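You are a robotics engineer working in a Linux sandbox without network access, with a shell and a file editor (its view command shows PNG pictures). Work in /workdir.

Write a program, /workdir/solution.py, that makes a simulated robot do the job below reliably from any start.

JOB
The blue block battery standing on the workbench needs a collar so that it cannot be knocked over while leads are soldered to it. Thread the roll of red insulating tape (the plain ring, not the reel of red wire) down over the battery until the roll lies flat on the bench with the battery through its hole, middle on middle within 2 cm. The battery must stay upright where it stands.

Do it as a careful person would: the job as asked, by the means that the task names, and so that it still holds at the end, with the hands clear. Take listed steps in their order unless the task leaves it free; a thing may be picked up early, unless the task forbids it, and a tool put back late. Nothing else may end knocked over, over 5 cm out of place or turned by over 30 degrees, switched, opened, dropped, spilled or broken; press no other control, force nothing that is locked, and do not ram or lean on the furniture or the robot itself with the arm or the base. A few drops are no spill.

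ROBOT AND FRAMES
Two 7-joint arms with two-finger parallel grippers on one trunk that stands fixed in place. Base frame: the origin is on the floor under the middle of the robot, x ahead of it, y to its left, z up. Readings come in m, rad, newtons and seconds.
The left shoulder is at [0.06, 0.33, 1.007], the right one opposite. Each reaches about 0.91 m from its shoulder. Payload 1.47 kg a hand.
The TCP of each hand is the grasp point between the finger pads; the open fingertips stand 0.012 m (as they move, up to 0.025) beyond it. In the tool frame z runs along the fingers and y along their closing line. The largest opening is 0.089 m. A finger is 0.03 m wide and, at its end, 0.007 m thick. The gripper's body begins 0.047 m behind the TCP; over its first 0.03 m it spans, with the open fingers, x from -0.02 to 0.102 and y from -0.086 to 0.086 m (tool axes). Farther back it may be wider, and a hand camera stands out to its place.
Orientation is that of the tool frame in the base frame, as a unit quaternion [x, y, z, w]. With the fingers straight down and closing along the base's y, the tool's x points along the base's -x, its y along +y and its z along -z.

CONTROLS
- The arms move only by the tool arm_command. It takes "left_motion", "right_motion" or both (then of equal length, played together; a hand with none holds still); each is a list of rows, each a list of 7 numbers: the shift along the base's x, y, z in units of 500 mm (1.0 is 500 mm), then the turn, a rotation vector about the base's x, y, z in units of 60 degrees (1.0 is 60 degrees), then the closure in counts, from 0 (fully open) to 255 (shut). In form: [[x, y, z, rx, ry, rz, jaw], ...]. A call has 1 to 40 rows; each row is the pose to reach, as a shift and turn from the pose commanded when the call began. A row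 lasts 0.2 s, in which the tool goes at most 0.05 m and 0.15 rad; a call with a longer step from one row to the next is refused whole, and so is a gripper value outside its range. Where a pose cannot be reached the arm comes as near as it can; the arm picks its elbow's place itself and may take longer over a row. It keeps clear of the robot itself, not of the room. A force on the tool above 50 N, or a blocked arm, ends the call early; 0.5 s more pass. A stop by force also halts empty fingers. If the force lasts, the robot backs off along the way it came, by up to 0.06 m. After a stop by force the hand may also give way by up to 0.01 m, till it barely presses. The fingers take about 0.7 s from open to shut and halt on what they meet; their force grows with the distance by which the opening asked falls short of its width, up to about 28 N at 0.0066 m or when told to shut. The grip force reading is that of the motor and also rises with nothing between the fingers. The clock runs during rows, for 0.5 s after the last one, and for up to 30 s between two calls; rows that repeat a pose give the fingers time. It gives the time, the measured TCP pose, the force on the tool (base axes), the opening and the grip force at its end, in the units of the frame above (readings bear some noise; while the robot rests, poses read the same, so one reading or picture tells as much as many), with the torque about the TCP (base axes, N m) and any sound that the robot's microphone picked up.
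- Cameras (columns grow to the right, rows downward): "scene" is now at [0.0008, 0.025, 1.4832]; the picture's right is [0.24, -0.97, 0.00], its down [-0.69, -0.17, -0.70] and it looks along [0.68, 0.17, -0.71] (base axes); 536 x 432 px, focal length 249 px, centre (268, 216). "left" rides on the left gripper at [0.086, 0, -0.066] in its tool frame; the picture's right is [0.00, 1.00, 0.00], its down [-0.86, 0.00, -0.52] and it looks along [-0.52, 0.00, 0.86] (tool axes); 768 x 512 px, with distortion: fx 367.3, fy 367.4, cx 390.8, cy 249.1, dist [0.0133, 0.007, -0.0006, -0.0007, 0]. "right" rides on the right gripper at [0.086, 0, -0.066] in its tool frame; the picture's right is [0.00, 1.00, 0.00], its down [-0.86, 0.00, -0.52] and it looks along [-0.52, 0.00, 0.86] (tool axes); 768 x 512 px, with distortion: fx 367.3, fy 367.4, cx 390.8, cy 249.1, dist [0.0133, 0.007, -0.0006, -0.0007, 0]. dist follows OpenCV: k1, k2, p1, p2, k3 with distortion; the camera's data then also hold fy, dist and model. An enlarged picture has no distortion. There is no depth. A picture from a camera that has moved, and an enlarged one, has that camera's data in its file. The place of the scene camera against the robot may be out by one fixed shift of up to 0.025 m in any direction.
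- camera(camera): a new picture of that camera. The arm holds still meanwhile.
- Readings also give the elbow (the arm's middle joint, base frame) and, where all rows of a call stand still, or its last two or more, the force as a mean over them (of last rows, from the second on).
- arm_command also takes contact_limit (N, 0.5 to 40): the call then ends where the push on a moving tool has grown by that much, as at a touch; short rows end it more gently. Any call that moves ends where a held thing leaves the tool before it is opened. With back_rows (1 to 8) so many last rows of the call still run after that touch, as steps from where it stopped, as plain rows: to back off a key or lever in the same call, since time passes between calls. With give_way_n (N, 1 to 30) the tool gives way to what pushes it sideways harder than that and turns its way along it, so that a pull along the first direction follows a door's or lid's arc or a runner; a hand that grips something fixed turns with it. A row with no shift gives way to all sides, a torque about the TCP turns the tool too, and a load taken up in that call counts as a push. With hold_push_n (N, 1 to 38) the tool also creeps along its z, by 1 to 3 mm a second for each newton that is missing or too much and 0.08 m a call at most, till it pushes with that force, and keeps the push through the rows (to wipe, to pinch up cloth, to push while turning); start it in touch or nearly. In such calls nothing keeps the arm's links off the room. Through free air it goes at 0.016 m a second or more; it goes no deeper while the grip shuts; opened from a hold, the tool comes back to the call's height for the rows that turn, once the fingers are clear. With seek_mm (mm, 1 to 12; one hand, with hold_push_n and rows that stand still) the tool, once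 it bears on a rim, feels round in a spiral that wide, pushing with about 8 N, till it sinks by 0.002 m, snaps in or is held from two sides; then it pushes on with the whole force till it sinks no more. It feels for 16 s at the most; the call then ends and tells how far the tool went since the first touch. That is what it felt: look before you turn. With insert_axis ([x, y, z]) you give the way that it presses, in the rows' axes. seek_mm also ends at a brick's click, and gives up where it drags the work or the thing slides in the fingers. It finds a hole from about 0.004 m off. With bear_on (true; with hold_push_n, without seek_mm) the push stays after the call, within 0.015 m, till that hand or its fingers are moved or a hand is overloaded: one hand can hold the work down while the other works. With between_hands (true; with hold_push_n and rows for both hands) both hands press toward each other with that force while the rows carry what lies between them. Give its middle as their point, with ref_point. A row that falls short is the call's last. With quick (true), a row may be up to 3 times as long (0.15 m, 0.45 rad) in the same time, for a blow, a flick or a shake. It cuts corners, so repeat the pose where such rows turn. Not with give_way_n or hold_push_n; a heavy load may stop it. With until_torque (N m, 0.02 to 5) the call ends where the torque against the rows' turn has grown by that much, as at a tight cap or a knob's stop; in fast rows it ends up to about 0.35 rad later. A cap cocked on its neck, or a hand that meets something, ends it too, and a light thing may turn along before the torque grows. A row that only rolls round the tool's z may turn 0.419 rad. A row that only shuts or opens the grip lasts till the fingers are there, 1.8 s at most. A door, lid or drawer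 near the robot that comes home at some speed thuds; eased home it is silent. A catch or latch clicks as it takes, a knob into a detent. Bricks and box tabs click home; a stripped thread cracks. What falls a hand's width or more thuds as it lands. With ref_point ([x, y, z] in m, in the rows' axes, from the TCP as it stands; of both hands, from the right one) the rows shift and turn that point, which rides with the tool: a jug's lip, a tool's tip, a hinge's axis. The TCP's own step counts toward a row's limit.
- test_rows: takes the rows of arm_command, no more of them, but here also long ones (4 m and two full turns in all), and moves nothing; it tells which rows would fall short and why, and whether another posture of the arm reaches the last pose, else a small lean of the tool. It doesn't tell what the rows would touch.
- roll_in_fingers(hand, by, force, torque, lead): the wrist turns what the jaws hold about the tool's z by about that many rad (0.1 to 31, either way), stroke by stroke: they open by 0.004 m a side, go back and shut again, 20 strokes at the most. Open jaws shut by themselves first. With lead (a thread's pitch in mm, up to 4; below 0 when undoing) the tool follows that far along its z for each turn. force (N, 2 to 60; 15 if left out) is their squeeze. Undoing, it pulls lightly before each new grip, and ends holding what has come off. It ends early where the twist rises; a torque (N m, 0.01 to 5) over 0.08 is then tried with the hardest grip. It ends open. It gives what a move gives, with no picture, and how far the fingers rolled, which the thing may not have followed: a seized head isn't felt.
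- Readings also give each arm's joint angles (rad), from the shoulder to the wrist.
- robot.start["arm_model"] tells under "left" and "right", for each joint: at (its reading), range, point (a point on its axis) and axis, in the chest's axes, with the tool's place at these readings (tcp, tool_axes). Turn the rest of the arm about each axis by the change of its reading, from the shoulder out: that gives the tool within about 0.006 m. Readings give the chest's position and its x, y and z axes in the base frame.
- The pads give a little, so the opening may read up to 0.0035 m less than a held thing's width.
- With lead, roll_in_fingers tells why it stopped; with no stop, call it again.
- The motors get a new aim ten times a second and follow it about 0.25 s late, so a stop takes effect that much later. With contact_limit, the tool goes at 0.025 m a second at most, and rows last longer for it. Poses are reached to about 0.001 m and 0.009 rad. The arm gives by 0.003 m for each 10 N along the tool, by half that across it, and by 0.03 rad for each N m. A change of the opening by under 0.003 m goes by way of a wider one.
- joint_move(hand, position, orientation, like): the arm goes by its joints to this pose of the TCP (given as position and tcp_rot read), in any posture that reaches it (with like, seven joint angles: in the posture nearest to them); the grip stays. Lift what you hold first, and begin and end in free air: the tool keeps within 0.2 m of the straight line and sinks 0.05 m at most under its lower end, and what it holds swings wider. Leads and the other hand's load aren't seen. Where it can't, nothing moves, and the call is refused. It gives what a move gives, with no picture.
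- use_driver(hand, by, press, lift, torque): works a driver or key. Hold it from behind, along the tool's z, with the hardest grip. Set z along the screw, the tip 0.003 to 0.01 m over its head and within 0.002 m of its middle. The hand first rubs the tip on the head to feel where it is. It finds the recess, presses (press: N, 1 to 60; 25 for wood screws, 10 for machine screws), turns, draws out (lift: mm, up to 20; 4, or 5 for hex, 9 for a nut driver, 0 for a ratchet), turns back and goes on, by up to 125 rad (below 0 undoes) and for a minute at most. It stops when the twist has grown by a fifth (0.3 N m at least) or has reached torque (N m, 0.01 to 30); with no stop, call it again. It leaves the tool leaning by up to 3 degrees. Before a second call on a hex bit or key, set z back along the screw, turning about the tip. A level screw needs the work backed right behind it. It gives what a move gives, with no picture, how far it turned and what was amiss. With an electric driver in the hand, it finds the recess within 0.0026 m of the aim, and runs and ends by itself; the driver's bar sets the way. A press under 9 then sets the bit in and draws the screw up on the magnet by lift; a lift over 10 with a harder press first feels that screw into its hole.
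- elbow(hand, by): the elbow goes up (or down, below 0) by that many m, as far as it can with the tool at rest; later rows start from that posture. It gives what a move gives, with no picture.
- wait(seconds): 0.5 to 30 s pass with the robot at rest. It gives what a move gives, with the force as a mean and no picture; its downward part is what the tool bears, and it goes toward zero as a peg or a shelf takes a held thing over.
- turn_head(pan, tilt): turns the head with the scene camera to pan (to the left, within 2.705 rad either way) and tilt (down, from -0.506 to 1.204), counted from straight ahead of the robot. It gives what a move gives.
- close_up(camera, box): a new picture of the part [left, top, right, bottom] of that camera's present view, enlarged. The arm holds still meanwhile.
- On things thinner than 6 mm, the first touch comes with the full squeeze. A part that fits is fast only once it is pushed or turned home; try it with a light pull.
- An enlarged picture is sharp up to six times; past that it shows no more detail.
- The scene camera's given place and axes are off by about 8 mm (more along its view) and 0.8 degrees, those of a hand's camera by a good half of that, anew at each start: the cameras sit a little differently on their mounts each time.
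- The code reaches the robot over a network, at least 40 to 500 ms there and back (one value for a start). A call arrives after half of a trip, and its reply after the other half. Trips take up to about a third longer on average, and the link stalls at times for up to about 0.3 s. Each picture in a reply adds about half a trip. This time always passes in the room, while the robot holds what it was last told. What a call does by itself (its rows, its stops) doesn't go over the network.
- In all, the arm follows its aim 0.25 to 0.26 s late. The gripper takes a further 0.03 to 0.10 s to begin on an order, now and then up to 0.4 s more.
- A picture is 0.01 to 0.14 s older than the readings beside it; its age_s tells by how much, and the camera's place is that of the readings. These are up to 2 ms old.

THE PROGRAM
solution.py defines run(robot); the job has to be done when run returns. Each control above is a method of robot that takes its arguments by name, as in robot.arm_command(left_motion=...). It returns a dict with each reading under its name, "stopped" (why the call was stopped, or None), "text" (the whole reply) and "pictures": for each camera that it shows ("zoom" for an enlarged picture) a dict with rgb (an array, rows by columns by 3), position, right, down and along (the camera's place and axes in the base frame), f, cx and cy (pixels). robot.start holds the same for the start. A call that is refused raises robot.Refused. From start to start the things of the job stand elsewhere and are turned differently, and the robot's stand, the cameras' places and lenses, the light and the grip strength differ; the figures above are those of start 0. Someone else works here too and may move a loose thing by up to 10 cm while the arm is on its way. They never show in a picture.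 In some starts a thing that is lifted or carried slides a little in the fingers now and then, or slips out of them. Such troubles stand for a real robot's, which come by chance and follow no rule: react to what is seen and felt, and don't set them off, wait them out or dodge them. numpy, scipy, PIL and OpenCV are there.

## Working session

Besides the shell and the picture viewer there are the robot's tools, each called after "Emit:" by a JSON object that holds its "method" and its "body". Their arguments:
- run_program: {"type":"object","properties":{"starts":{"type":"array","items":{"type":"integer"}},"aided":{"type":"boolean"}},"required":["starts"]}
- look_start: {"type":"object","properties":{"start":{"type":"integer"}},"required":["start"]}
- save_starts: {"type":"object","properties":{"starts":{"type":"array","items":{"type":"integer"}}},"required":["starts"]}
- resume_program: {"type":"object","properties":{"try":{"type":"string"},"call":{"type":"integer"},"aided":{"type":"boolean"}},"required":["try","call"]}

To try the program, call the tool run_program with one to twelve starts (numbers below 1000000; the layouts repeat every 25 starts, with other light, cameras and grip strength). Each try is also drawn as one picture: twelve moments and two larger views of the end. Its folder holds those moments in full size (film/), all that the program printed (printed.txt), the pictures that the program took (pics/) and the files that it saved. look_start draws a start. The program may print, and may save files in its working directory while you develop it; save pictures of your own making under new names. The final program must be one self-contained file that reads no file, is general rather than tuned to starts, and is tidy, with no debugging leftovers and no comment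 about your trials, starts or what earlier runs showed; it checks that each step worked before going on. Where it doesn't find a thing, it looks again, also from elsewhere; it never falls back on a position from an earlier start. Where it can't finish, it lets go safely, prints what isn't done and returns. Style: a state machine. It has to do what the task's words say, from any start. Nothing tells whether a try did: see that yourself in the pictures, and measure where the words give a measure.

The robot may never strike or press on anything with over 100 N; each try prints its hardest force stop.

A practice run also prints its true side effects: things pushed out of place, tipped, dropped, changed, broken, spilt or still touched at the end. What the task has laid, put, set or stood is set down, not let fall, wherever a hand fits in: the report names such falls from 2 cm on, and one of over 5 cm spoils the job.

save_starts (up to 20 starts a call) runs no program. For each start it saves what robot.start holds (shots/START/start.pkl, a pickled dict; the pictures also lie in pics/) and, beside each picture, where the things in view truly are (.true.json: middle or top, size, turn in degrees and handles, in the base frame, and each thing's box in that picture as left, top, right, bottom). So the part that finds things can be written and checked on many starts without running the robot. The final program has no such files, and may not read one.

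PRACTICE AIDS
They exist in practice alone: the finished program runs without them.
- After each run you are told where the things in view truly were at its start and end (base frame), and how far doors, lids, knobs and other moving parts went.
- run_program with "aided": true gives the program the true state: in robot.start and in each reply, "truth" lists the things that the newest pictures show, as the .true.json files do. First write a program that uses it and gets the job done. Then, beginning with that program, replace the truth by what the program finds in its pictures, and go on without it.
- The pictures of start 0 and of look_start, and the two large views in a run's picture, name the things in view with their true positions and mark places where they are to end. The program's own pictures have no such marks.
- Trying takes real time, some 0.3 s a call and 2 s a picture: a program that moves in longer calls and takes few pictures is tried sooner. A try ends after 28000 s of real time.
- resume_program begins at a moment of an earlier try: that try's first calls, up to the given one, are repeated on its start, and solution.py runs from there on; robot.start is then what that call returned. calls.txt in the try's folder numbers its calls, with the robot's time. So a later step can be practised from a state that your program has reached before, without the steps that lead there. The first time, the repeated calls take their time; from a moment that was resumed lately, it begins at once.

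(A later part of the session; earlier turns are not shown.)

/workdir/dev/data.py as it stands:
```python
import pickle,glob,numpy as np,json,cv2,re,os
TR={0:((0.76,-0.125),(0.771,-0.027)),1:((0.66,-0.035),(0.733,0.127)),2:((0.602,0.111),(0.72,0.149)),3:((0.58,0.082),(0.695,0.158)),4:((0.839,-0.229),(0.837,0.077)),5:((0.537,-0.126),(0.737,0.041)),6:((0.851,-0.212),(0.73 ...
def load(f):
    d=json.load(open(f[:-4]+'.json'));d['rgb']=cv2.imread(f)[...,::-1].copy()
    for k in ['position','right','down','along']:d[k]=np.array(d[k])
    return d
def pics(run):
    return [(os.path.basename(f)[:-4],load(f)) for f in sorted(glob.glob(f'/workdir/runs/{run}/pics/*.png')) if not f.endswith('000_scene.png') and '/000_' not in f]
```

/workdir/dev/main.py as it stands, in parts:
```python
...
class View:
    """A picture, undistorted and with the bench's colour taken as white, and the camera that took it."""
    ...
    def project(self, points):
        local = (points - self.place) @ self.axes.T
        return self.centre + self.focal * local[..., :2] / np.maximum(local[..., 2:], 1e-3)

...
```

Emit:
{"method": "run_program", "body": {"starts": [13,14,15,16,17,18,19,20,21,22,23,24]}}

```text
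start 13: the program ran to its end; ended at 69 s after 43 calls; force stops 0; side effects: none; picture: runs/021_start13/film.png
truly, at the start (base frame, m): insulating tape middle [0.506, -0.053, 0.809], turned 7.0 degrees; white workbench top top [1.16, -0.155, 0.8], turned -45.0 degrees; block battery middle [0.773, 0.082, 0.824], turned 0.0 degrees; black spare board middle [0.559, 0.212, 0.804], turned -71.0 degrees; stub aerial middle [0.717, 0.269, 0.804], turned 59.0 degrees; usb extender middle [0.728, 0.306, 0.804], turned 28.0 degrees
truly, at the end (base frame, m): insulating tape middle [0.773, 0.082, 0.809], turned 26.0 degrees; white workbench top top [1.16, -0.155, 0.8], turned -45.0 degrees; block battery middle [0.773, 0.082, 0.824], turned 0.0 degrees; black spare board middle [0.559, 0.212, 0.804], turned -71.0 degrees; stub aerial middle [0.717, 0.269, 0.804], turned 59.0 degrees; usb extender middle [0.728, 0.306, 0.804], turned 28.0 degrees; touch display middle [0.608, 0.526, 0.808], turned 32.0 degrees; large video plug middle [0.695, 0.466, 0.806], turned 32.0 degrees
truly, parts that move: soldering station switch turns from -10 (shut) to 10 (open) degrees: -10 at the start, -10 to -10 on the way, -10 at the end; heat dial turns from -125 (shut) to 125 (open) degrees: -125 at the start, -125 to -125 on the way, -125 at the end
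survey
inspect_battery
inspect_roll
plan
approach
grip
carry
align
thread
release
  middles 0.4 mm apart, the roll 0.3 mm over the bench
finish
withdraw
Done: the roll of tape lies flat on the bench round the upright battery.

start 14: the program ran to its end; ended at 64 s after 44 calls; force stops 0; side effects: none; picture: runs/021_start14/film.png
truly, at the start (base frame, m): insulating tape middle [0.589, 0.1, 0.809], turned 50.0 degrees; white workbench top top [1.16, -0.085, 0.8], turned -45.0 degrees; block battery middle [0.74, 0.208, 0.824], turned 0.0 degrees; black spare board middle [0.559, 0.283, 0.804], turned -71.0 degrees
truly, at the end (base frame, m): insulating tape middle [0.74, 0.209, 0.809], turned 50.0 degrees; white workbench top top [1.16, -0.085, 0.8], turned -45.0 degrees; block battery middle [0.74, 0.208, 0.824], turned 0.0 degrees; black spare board middle [0.559, 0.283, 0.804], turned -71.0 degrees; touch display middle [0.608, 0.597, 0.808], turned 32.0 degrees; stub aerial middle [0.717, 0.339, 0.804], turned 59.0 degrees
truly, parts that move: soldering station switch turns from -10 (shut) to 10 (open) degrees: -10 at the start, -10 to -10 on the way, -10 at the end; heat dial turns from -125 (shut) to 125 (open) degrees: -125 at the start, -125 to -125 on the way, -125 at the end
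survey
inspect_battery
inspect_roll
plan
approach
grip
carry
align
thread
release
  middles 1.1 mm apart, the roll 0.4 mm over the bench
finish
withdraw
Done: the roll of tape lies flat on the bench round the upright battery.

start 15: the program ran to its end; ended at 102 s after 69 calls; force stops 0; side effects: none; picture: runs/021_start15/film.png
truly, at the start (base frame, m): insulating tape middle [0.548, 0.019, 0.809], turned -66.0 degrees; white workbench top top [1.124, -0.12, 0.8], turned -45.0 degrees; block battery middle [0.781, 0.145, 0.824], turned 0.0 degrees; black spare board middle [0.523, 0.248, 0.804], turned -71.0 degrees; stub aerial middle [0.682, 0.304, 0.804], turned 59.0 degrees; usb extender middle [0.692, 0.342, 0.804], turned 28.0 degrees; touch lead micro plug middle [0.639, 0.499, 0.807], turned 32.0 degrees
truly, at the end (base frame, m): insulating tape middle [0.781, 0.144, 0.809], turned -89.0 degrees; white workbench top top [1.124, -0.12, 0.8], turned -45.0 degrees; block battery middle [0.781, 0.145, 0.824], turned 0.0 degrees; touch display middle [0.572, 0.562, 0.808], turned 32.0 degrees; black spare board middle [0.523, 0.248, 0.804], turned -71.0 degrees; large video plug middle [0.66, 0.501, 0.806], turned 32.0 degrees; stub aerial middle [0.682, 0.304, 0.804], turned 59.0 degrees; gps usb plug middle [0.423, 0.694, 0.804], turned 154.0 degrees; usb extender middle [0.692, 0.342, 0.804], turned 28.0 degrees; drive lead middle [0.659, 0.617, 0.803]
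truly, parts that move: soldering station switch turns from -10 (shut) to 10 (open) degrees: -10 at the start, -10 to -10 on the way, -10 at the end; heat dial turns from -125 (shut) to 125 (open) degrees: -125 at the start, -125 to -125 on the way, -125 at the end; bottom left small parts cabinet drawer slides from 0 (shut) to 125 (open) mm: 0 at the start, 0 to 0 on the way, 0 at the end
survey
inspect_battery
inspect_roll
plan
approach
  trouble: the roll is no longer where it lay
recover
withdraw
survey
inspect_battery
inspect_roll
plan
approach
grip
carry
align
thread
release
  middles 0.4 mm apart, the roll 0.4 mm over the bench
finish
withdraw
Done: the roll of tape lies flat on the bench round the upright battery.

start 16: the program ran to its end; ended at 130 s after 101 calls; force stops 0; side effects: none; picture: runs/021_start16/film.png
truly, at the start (base frame, m): insulating tape middle [0.686, -0.236, 0.809], turned -144.0 degrees; white workbench top top [1.16, -0.155, 0.8], turned -45.0 degrees; block battery middle [0.763, 0.089, 0.824], turned 0.0 degrees; black spare board middle [0.559, 0.212, 0.804], turned -71.0 degrees; stub aerial middle [0.717, 0.269, 0.804], turned 59.0 degrees; usb extender middle [0.728, 0.306, 0.804], turned 28.0 degrees
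truly, at the end (base frame, m): insulating tape middle [0.764, 0.088, 0.809], turned -104.0 degrees; white workbench top top [1.16, -0.155, 0.8], turned -45.0 degrees; block battery middle [0.763, 0.089, 0.824], turned 0.0 degrees; touch display middle [0.608, 0.526, 0.808], turned 32.0 degrees; gps usb plug middle [0.459, 0.659, 0.804], turned 154.0 degrees; touch lead micro plug middle [0.674, 0.464, 0.807], turned 32.0 degrees; black spare board middle [0.559, 0.212, 0.804], turned -71.0 degrees; usb card reader middle [0.617, 0.636, 0.819], turned 47.0 degrees; large video plug middle [0.695, 0.466, 0.806], turned 32.0 degrees; touch lead middle [0.68, 0.519, 0.805]; touch lead usb plug middle [0.618, 0.635, 0.81], turned 47.0 degrees; drive lead usb plug middle [0.631, 0.647, 0.81], turned 47.0 degrees; black mini computer middle [0.586, 0.687, 0.814], turned 47.0 degrees
truly, parts that move: soldering station switch turns from -10 (shut) to 10 (open) degrees: -10 at the start, -10 to -10 on the way, -10 at the end; heat dial turns from -125 (shut) to 125 (open) degrees: -125 at the start, -125 to -125 on the way, -125 at the end
survey
inspect_battery
inspect_roll
plan
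approach
  trouble: the roll is no longer where it lay
recover
withdraw
survey
inspect_battery
inspect_roll
plan
approach
grip
carry
  trouble: the roll slipped out of the fingers
recover
withdraw
survey
inspect_battery
inspect_roll
plan
approach
grip
carry
align
thread
release
  middles 0.8 mm apart, the roll -0.4 mm over the bench
finish
withdraw
Done: the roll of tape lies flat on the bench round the upright battery.

start 17: the program ran to its end; ended at 80 s after 44 calls; force stops 0; side effects: none; picture: runs/021_start17/film.png
truly, at the start (base frame, m): insulating tape middle [0.798, -0.24, 0.809], turned -96.0 degrees; white workbench top top [1.195, -0.12, 0.8], turned -45.0 degrees; block battery middle [0.786, 0.161, 0.824], turned 0.0 degrees; black spare board middle [0.594, 0.248, 0.804], turned -71.0 degrees; stub aerial middle [0.753, 0.304, 0.804], turned 59.0 degrees
truly, at the end (base frame, m): insulating tape middle [0.786, 0.161, 0.809], turned -70.0 degrees; white workbench top top [1.195, -0.12, 0.8], turned -45.0 degrees; block battery middle [0.786, 0.161, 0.824], turned 0.0 degrees; touch display middle [0.643, 0.562, 0.808], turned 32.0 degrees; black spare board middle [0.594, 0.248, 0.804], turned -71.0 degrees; gps usb plug middle [0.494, 0.694, 0.804], turned 154.0 degrees; touch lead micro plug middle [0.709, 0.499, 0.807], turned 32.0 degrees
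truly, parts that move: soldering station switch turns from -10 (shut) to 10 (open) degrees: -10 at the start, -10 to -10 on the way, -10 at the end; heat dial turns from -125 (shut) to 125 (open) degrees: -125 at the start, -125 to -125 on the way, -125 at the end; bottom left small parts cabinet drawer slides from 0 (shut) to 125 (open) mm: 0 at the start, 0 to 0 on the way, 0 at the end
survey
inspect_battery
inspect_roll
plan
approach
grip
carry
align
thread
release
  middles 0.4 mm apart, the roll 0.2 mm over the bench
finish
withdraw
Done: the roll of tape lies flat on the bench round the upright battery.

start 18: the program ran to its end; ended at 57 s after 43 calls; force stops 0; side effects: none; picture: runs/021_start18/film.png
truly, at the start (base frame, m): insulating tape middle [0.606, -0.012, 0.809], turned 30.0 degrees; white workbench top top [1.195, -0.12, 0.8], turned -45.0 degrees; block battery middle [0.855, 0.042, 0.824], turned 0.0 degrees; black spare board middle [0.594, 0.247, 0.804], turned -71.0 degrees; stub aerial middle [0.753, 0.304, 0.804], turned 59.0 degrees; usb extender middle [0.763, 0.341, 0.804], turned 28.0 degrees
truly, at the end (base frame, m): insulating tape middle [0.855, 0.041, 0.809], turned 32.0 degrees; white workbench top top [1.195, -0.12, 0.8], turned -45.0 degrees; block battery middle [0.855, 0.042, 0.824], turned 0.0 degrees; black spare board middle [0.594, 0.247, 0.804], turned -71.0 degrees; touch display middle [0.643, 0.561, 0.808], turned 32.0 degrees
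truly, parts that move: soldering station switch turns from -10 (shut) to 10 (open) degrees: -10 at the start, -10 to -10 on the way, -10 at the end; heat dial turns from -125 (shut) to 125 (open) degrees: -125 at the start, -125 to -125 on the way, -125 at the end
survey
inspect_battery
inspect_roll
plan
approach
grip
carry
align
thread
release
  middles 0.9 mm apart, the roll 0.5 mm over the bench
finish
withdraw
Done: the roll of tape lies flat on the bench round the upright battery.

start 19: the program ran to its end; ended at 63 s after 44 calls; force stops 0; side effects: none; picture: runs/021_start19/film.png
truly, at the start (base frame, m): insulating tape middle [0.849, -0.03, 0.809], turned -74.0 degrees; white workbench top top [1.195, -0.191, 0.8], turned -45.0 degrees; block battery middle [0.735, 0.066, 0.824], turned 0.0 degrees; black spare board middle [0.594, 0.177, 0.804], turned -71.0 degrees
truly, at the end (base frame, m): insulating tape middle [0.735, 0.066, 0.809], turned -45.0 degrees; white workbench top top [1.195, -0.191, 0.8], turned -45.0 degrees; block battery middle [0.735, 0.066, 0.824], turned 0.0 degrees; cable label middle [0.558, 0.594, 0.807], turned 26.0 degrees; touch display middle [0.643, 0.491, 0.808], turned 32.0 degrees; gps usb plug middle [0.494, 0.623, 0.804], turned 154.0 degrees; small video plug middle [0.58, 0.622, 0.811], turned -43.0 degrees; computer power plug middle [0.569, 0.633, 0.811], turned -43.0 degrees; usb card reader middle [0.652, 0.6, 0.819], turned 47.0 degrees; touch lead usb plug middle [0.653, 0.6, 0.81], turned 47.0 degrees; touch lead micro plug middle [0.71, 0.428, 0.807], turned 32.0 degrees; black mini computer middle [0.622, 0.652, 0.814], turned 47.0 degrees; touch lead middle [0.715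, 0.484, 0.805]; drive lead usb plug middle [0.667, 0.612, 0.81], turned 47.0 degrees; tied gps cable middle [0.48, 0.716, 0.808], turned -35.0 degrees; large video plug middle [0.731, 0.43, 0.806], turned 32.0 degrees
truly, parts that move: soldering station switch turns from -10 (shut) to 10 (open) degrees: -10 at the start, -10 to -10 on the way, -10 at the end; heat dial turns from -125 (shut) to 125 (open) degrees: -125 at the start, -125 to -125 on the way, -125 at the end
survey
inspect_battery
inspect_roll
plan
approach
grip
carry
align
thread
release
  middles 0.6 mm apart, the roll -0.3 mm over the bench
finish
withdraw
Done: the roll of tape lies flat on the bench round the upright battery.

start 20: the program ran to its end; ended at 60 s after 45 calls; force stops 0; side effects: none; picture: runs/021_start20/film.png
truly, at the start (base frame, m): insulating tape middle [0.588, -0.11, 0.809], turned -38.0 degrees; white workbench top top [1.089, -0.155, 0.8], turned -45.0 degrees; block battery middle [0.693, 0.136, 0.824], turned 0.0 degrees; black spare board middle [0.488, 0.212, 0.804], turned -71.0 degrees; stub aerial middle [0.647, 0.269, 0.804], turned 59.0 degrees; usb extender middle [0.657, 0.306, 0.804], turned 28.0 degrees; touch lead micro plug middle [0.603, 0.464, 0.807], turned 32.0 degrees; large video plug middle [0.625, 0.465, 0.806], turned 32.0 degrees; touch display middle [0.537, 0.526, 0.808], turned 32.0 degrees; touch lead middle [0.609, 0.519, 0.805]
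truly, at the end (base frame, m): insulating tape middle [0.694, 0.136, 0.809], turned -13.0 degrees; white workbench top top [1.089, -0.155, 0.8], turned -45.0 degrees; block battery middle [0.693, 0.136, 0.824], turned 0.0 degrees; black spare board middle [0.488, 0.212, 0.804], turned -71.0 degrees; stub aerial middle [0.647, 0.269, 0.804], turned 59.0 degrees; usb extender middle [0.657, 0.306, 0.804], turned 28.0 degrees; large video plug middle [0.625, 0.465, 0.806], turned 32.0 degrees; touch display middle [0.537, 0.526, 0.808], turned 32.0 degrees; blue memory stick middle [0.78, 0.245, 0.804], turned 105.0 degrees; video lead middle [0.645, 0.49, 0.747]
truly, parts that move: soldering station switch turns from -10 (shut) to 10 (open) degrees: -10 at the start, -10 to -10 on the way, -10 at the end; heat dial turns from -125 (shut) to 125 (open) degrees: -125 at the start, -125 to -125 on the way, -125 at the end; bottom left small parts cabinet drawer slides from 0 (shut) to 125 (open) mm: 0 at the start, 0 to 0 on the way, 0 at the end
survey
inspect_battery
inspect_roll
plan
approach
grip
carry
align
thread
release
  middles 0.5 mm apart, the roll -0.5 mm over the bench
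finish
withdraw
Done: the roll of tape lies flat on the bench round the upright battery.

start 21: the program ran to its end; ended at 115 s after 73 calls; force stops 0; side effects: none; picture: runs/021_start21/film.png
truly, at the start (base frame, m): insulating tape middle [0.684, -0.136, 0.809], turned -134.0 degrees; white workbench top top [1.089, -0.155, 0.8], turned -45.0 degrees; block battery middle [0.761, 0.119, 0.824], turned 0.0 degrees; black spare board middle [0.488, 0.212, 0.804], turned -71.0 degrees; stub aerial middle [0.647, 0.269, 0.804], turned 59.0 degrees; usb extender middle [0.657, 0.306, 0.804], turned 28.0 degrees; touch lead micro plug middle [0.603, 0.464, 0.807], turned 32.0 degrees; large video plug middle [0.625, 0.465, 0.806], turned 32.0 degrees
truly, at the end (base frame, m): insulating tape middle [0.76, 0.12, 0.809], turned -120.0 degrees; white workbench top top [1.089, -0.155, 0.8], turned -45.0 degrees; block battery middle [0.761, 0.119, 0.824], turned 0.0 degrees; black spare board middle [0.488, 0.212, 0.804], turned -71.0 degrees; usb extender middle [0.657, 0.306, 0.804], turned 28.0 degrees; large video plug middle [0.625, 0.465, 0.806], turned 32.0 degrees; touch display middle [0.537, 0.526, 0.808], turned 32.0 degrees; touch lead middle [0.609, 0.519, 0.805]; blue memory stick middle [0.78, 0.245, 0.804], turned 105.0 degrees; video lead middle [0.645, 0.49, 0.747]
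truly, parts that move: soldering station switch turns from -10 (shut) to 10 (open) degrees: -10 at the start, -10 to -10 on the way, -10 at the end; heat dial turns from -125 (shut) to 125 (open) degrees: -125 at the start, -125 to -125 on the way, -125 at the end; bottom left small parts cabinet drawer slides from 0 (shut) to 125 (open) mm: 0 at the start, 0 to 0 on the way, 0 at the end
survey
inspect_battery
inspect_roll
plan
approach
grip
  trouble: the roll slipped out of the fingers
recover
withdraw
survey
inspect_battery
inspect_roll
plan
approach
grip
carry
align
thread
release
  middles 0.5 mm apart, the roll 0.0 mm over the bench
finish
withdraw
Done: the roll of tape lies flat on the bench round the upright battery.

start 22: the program ran to its end; ended at 192 s after 136 calls; force stops 0; side effects: none; picture: runs/021_start22/film.png
truly, at the start (base frame, m): insulating tape middle [0.666, -0.097, 0.809], turned -122.0 degrees; white workbench top top [1.124, -0.12, 0.8], turned -45.0 degrees; block battery middle [0.648, 0.177, 0.824], turned 0.0 degrees; black spare board middle [0.523, 0.248, 0.804], turned -71.0 degrees; stub aerial middle [0.682, 0.304, 0.804], turned 59.0 degrees; usb extender middle [0.692, 0.342, 0.804], turned 28.0 degrees; touch lead micro plug middle [0.639, 0.499, 0.807], turned 32.0 degrees
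truly, at the end (base frame, m): insulating tape middle [0.649, 0.178, 0.809], turned -94.0 degrees; white workbench top top [1.124, -0.12, 0.8], turned -45.0 degrees; block battery middle [0.648, 0.177, 0.824], turned 0.0 degrees; touch display middle [0.572, 0.562, 0.808], turned 32.0 degrees; black spare board middle [0.523, 0.248, 0.804], turned -71.0 degrees; touch lead micro plug middle [0.639, 0.499, 0.807], turned 32.0 degrees; large video plug middle [0.66, 0.501, 0.806], turned 32.0 degrees; touch lead middle [0.644, 0.555, 0.805]; stub aerial middle [0.682, 0.304, 0.804], turned 59.0 degrees; gps usb plug middle [0.423, 0.694, 0.804], turned 154.0 degrees; usb extender middle [0.692, 0.342, 0.804], turned 28.0 degrees; drive lead middle [0.659, 0.617, 0.803]
truly, parts that move: soldering station switch turns from -10 (shut) to 10 (open) degrees: -10 at the start, -10 to -10 on the way, -10 at the end; heat dial turns from -125 (shut) to 125 (open) degrees: -125 at the start, -125 to -125 on the way, -125 at the end
survey
inspect_battery
inspect_roll
plan
approach
grip
carry
  trouble: the roll slipped out of the fingers
recover
withdraw
survey
inspect_battery
inspect_roll
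plan
approach
  trouble: the roll is no longer where it lay
recover
withdraw
survey
inspect_battery
inspect_roll
plan
approach
grip
carry
align
  trouble: the roll slipped out of the fingers
recover
withdraw
survey
inspect_battery
inspect_roll
plan
approach
grip
carry
align
thread
release
  middles 1.4 mm apart, the roll -0.2 mm over the bench
finish
withdraw
Done: the roll of tape lies flat on the bench round the upright battery.

start 23: the program ran to its end; ended at 167 s after 130 calls; force stops 0; side effects: none; picture: runs/021_start23/film.png
truly, at the start (base frame, m): insulating tape middle [0.602, -0.139, 0.809], turned 34.0 degrees; white workbench top top [1.124, -0.19, 0.8], turned -45.0 degrees; block battery middle [0.848, 0.083, 0.824], turned 0.0 degrees; black spare board middle [0.523, 0.177, 0.804], turned -71.0 degrees; stub aerial middle [0.682, 0.234, 0.804], turned 59.0 degrees; usb extender middle [0.692, 0.271, 0.804], turned 28.0 degrees; touch lead micro plug middle [0.639, 0.428, 0.807], turned 32.0 degrees; touch display middle [0.572, 0.491, 0.808], turned 32.0 degrees; large video plug middle [0.66, 0.43, 0.806], turned 32.0 degrees
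truly, at the end (base frame, m): insulating tape middle [0.847, 0.084, 0.809], turned 52.0 degrees; white workbench top top [1.124, -0.19, 0.8], turned -45.0 degrees; block battery middle [0.848, 0.083, 0.824], turned 0.0 degrees; black spare board middle [0.523, 0.177, 0.804], turned -71.0 degrees; stub aerial middle [0.682, 0.234, 0.804], turned 59.0 degrees; usb extender middle [0.692, 0.271, 0.804], turned 28.0 degrees; touch display middle [0.572, 0.491, 0.808], turned 32.0 degrees; large video plug middle [0.66, 0.43, 0.806], turned 32.0 degrees; touch lead middle [0.644, 0.484, 0.805]; drive lead middle [0.659, 0.546, 0.803]; usb card reader middle [0.581, 0.601, 0.819], turned 47.0 degrees; cable label middle [0.487, 0.594, 0.807], turned 26.0 degrees; video lead middle [0.68, 0.455, 0.747]
truly, parts that move: soldering station switch turns from -10 (shut) to 10 (open) degrees: -10 at the start, -10 to -10 on the way, -10 at the end; heat dial turns from -125 (shut) to 125 (open) degrees: -125 at the start, -125 to -125 on the way, -125 at the end; bottom left small parts cabinet drawer slides from 0 (shut) to 125 (open) mm: 0 at the start, 0 to 0 on the way, 0 at the end
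survey
inspect_battery
inspect_roll
plan
approach
  trouble: the roll is no longer where it lay
recover
withdraw
survey
inspect_battery
inspect_roll
plan
approach
grip
  trouble: the roll slipped out of the fingers
recover
withdraw
survey
inspect_battery
inspect_roll
plan
approach
grip
  trouble: the roll slipped out of the fingers
recover
withdraw
survey
inspect_battery
inspect_roll
plan
approach
grip
carry
align
thread
release
  middles 1.8 mm apart, the roll -0.1 mm over the bench
finish
withdraw
Done: the roll of tape lies flat on the bench round the upright battery.

start 24: the program ran to its end; ended at 56 s after 43 calls; force stops 0; side effects: none; picture: runs/021_start24/film.png
truly, at the start (base frame, m): insulating tape middle [0.666, -0.069, 0.809], turned -127.0 degrees; white workbench top top [1.089, -0.155, 0.8], turned -45.0 degrees; block battery middle [0.708, 0.127, 0.824], turned 0.0 degrees; black spare board middle [0.488, 0.212, 0.804], turned -71.0 degrees; stub aerial middle [0.647, 0.269, 0.804], turned 59.0 degrees
truly, at the end (base frame, m): insulating tape middle [0.707, 0.127, 0.809], turned -122.0 degrees; white workbench top top [1.089, -0.155, 0.8], turned -45.0 degrees; block battery middle [0.708, 0.127, 0.824], turned 0.0 degrees; black spare board middle [0.488, 0.212, 0.804], turned -71.0 degrees; stub aerial middle [0.647, 0.269, 0.804], turned 59.0 degrees; usb extender middle [0.657, 0.306, 0.804], turned 28.0 degrees; large video plug middle [0.625, 0.465, 0.806], turned 32.0 degrees; touch display middle [0.537, 0.526, 0.808], turned 32.0 degrees; touch lead middle [0.609, 0.519, 0.805]; blue memory stick middle [0.78, 0.245, 0.804], turned 105.0 degrees
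truly, parts that move: soldering station switch turns from -10 (shut) to 10 (open) degrees: -10 at the start, -10 to -10 on the way, -10 at the end; heat dial turns from -125 (shut) to 125 (open) degrees: -125 at the start, -125 to -125 on the way, -125 at the end
survey
inspect_battery
inspect_roll
plan
approach
grip
carry
align
thread
release
  middles 1.0 mm apart, the roll 0.4 mm over the bench
finish
withdraw
Done: the roll of tape lies flat on the bench round the upright battery.
```

```bash
cd /workdir && python3 - <<'EOF'
import glob,cv2,numpy as np,sys
sys.path.insert(0,'dev')
from data import load
from main import View
ends={13:(0.773,0.082),14:(0.74,0.208),15:(0.781,0.145),16:(0.763,0.089),17:(0.786,0.161),18:(0.855,0.042),19:(0.735,0.066),20:(0.693,0.136),21:(0.761,0.119),22:(0.648,0.177),23:(0.848,0.083),24:(0.708,0.127)}
ims=[]
for s,b in ends.items():
    f=sorted(x for x in glob.glob(f'runs/021_start{s}/pics/*.png') if 'scene' not in x)[-1]
    p=load(f); u,v=View(p).project(np.array([*b,0.81])).astype(int)
    im=cv2.copyMakeBorder(cv2.imread(f),130,130,130,130,cv2.BORDER_CONSTANT)[v:v+260,u:u+260].copy()
    cv2.putText(im,str(s),(5,20),0,0.7,(0,0,0),2); ims.append(im)
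cv2.imwrite('/tmp/ends.png',np.vstack([np.hstack(ims[i:i+4]) for i in (0,4,8)]))
EOF
cmp solution.py dev/main.py && echo same; grep -n "open(\|import\|truth\|start [0-9]" solution.py; cat runs/021_start22/printed.txt | tail -3
```

```text
same
8:from dataclasses import dataclass
10:import cv2
11:import numpy as np
12:from scipy import ndimage
13:from scipy.spatial.transform import Rotation
finish
withdraw
Done: the roll of tape lies flat on the bench round the upright battery.
```

View /tmp/ends.png

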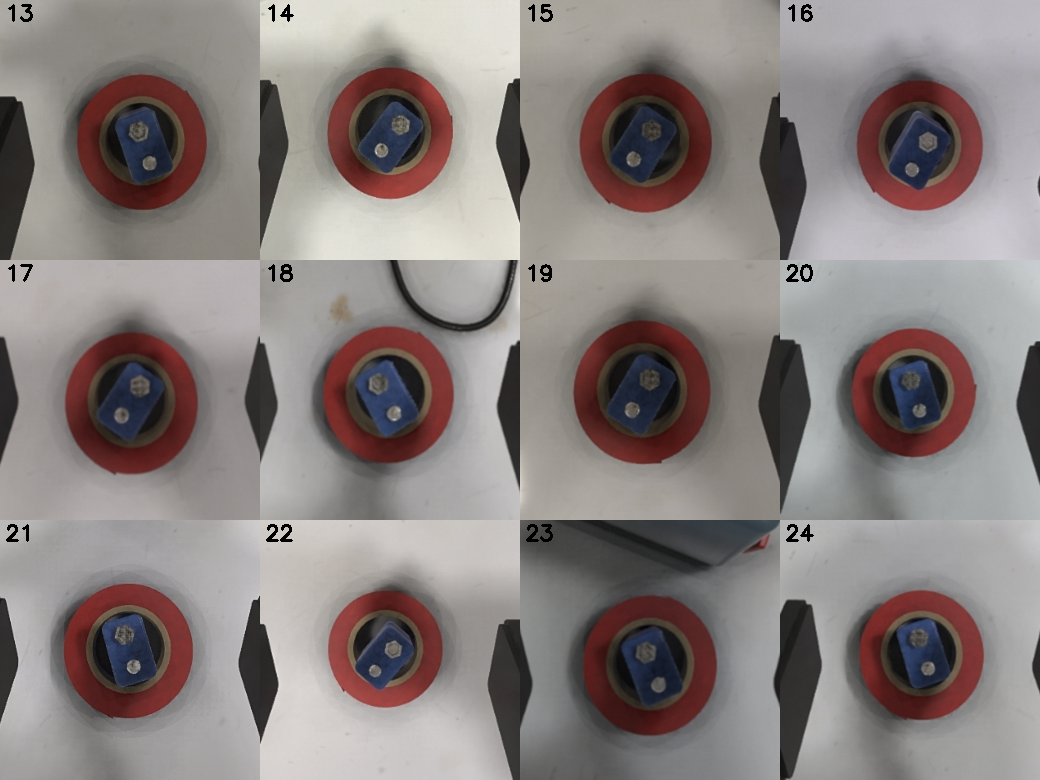

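View /workdir/runs/021_start22/film.png

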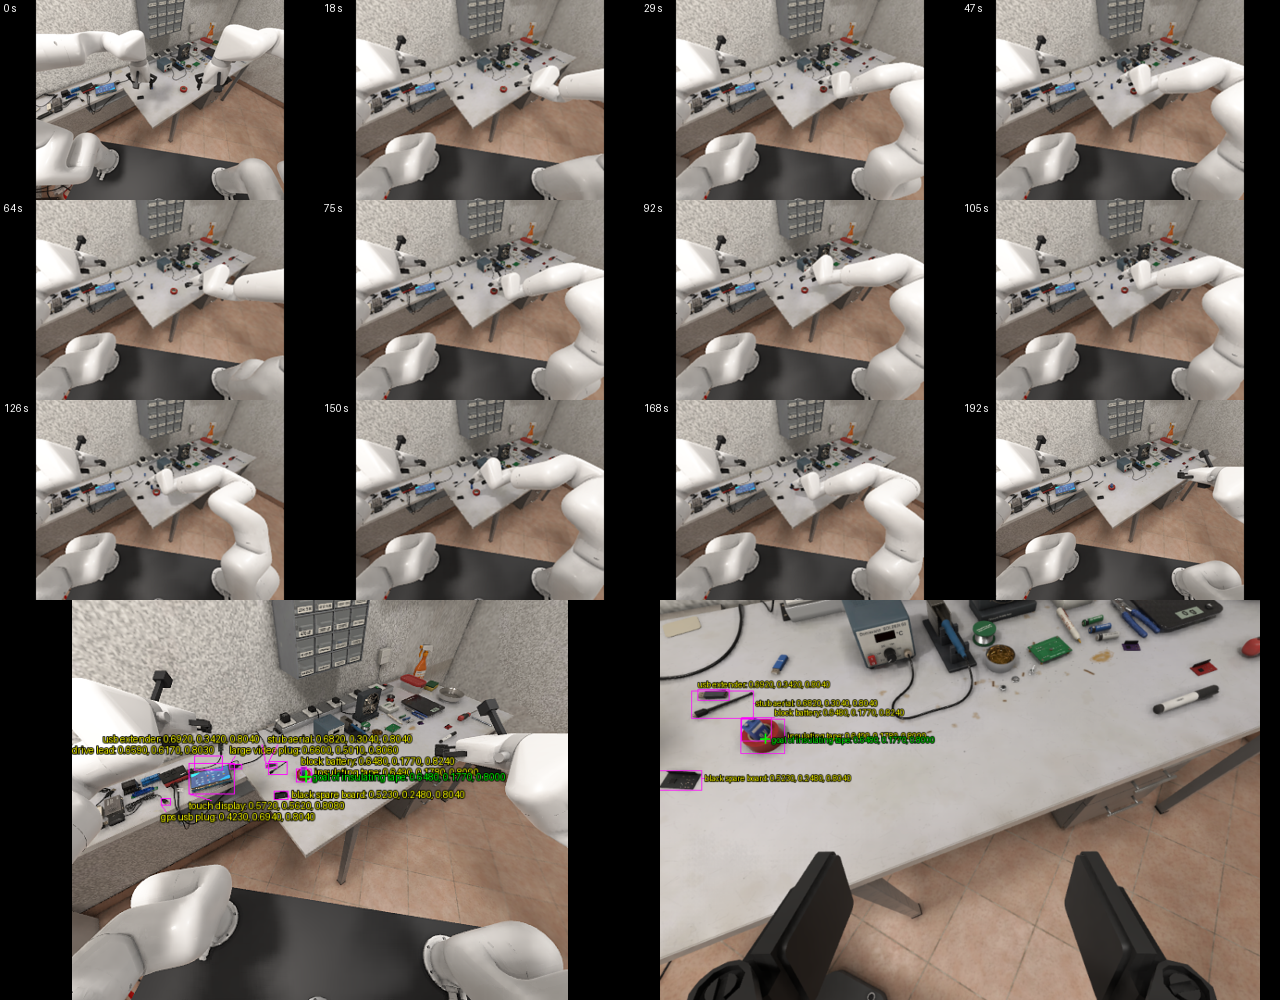

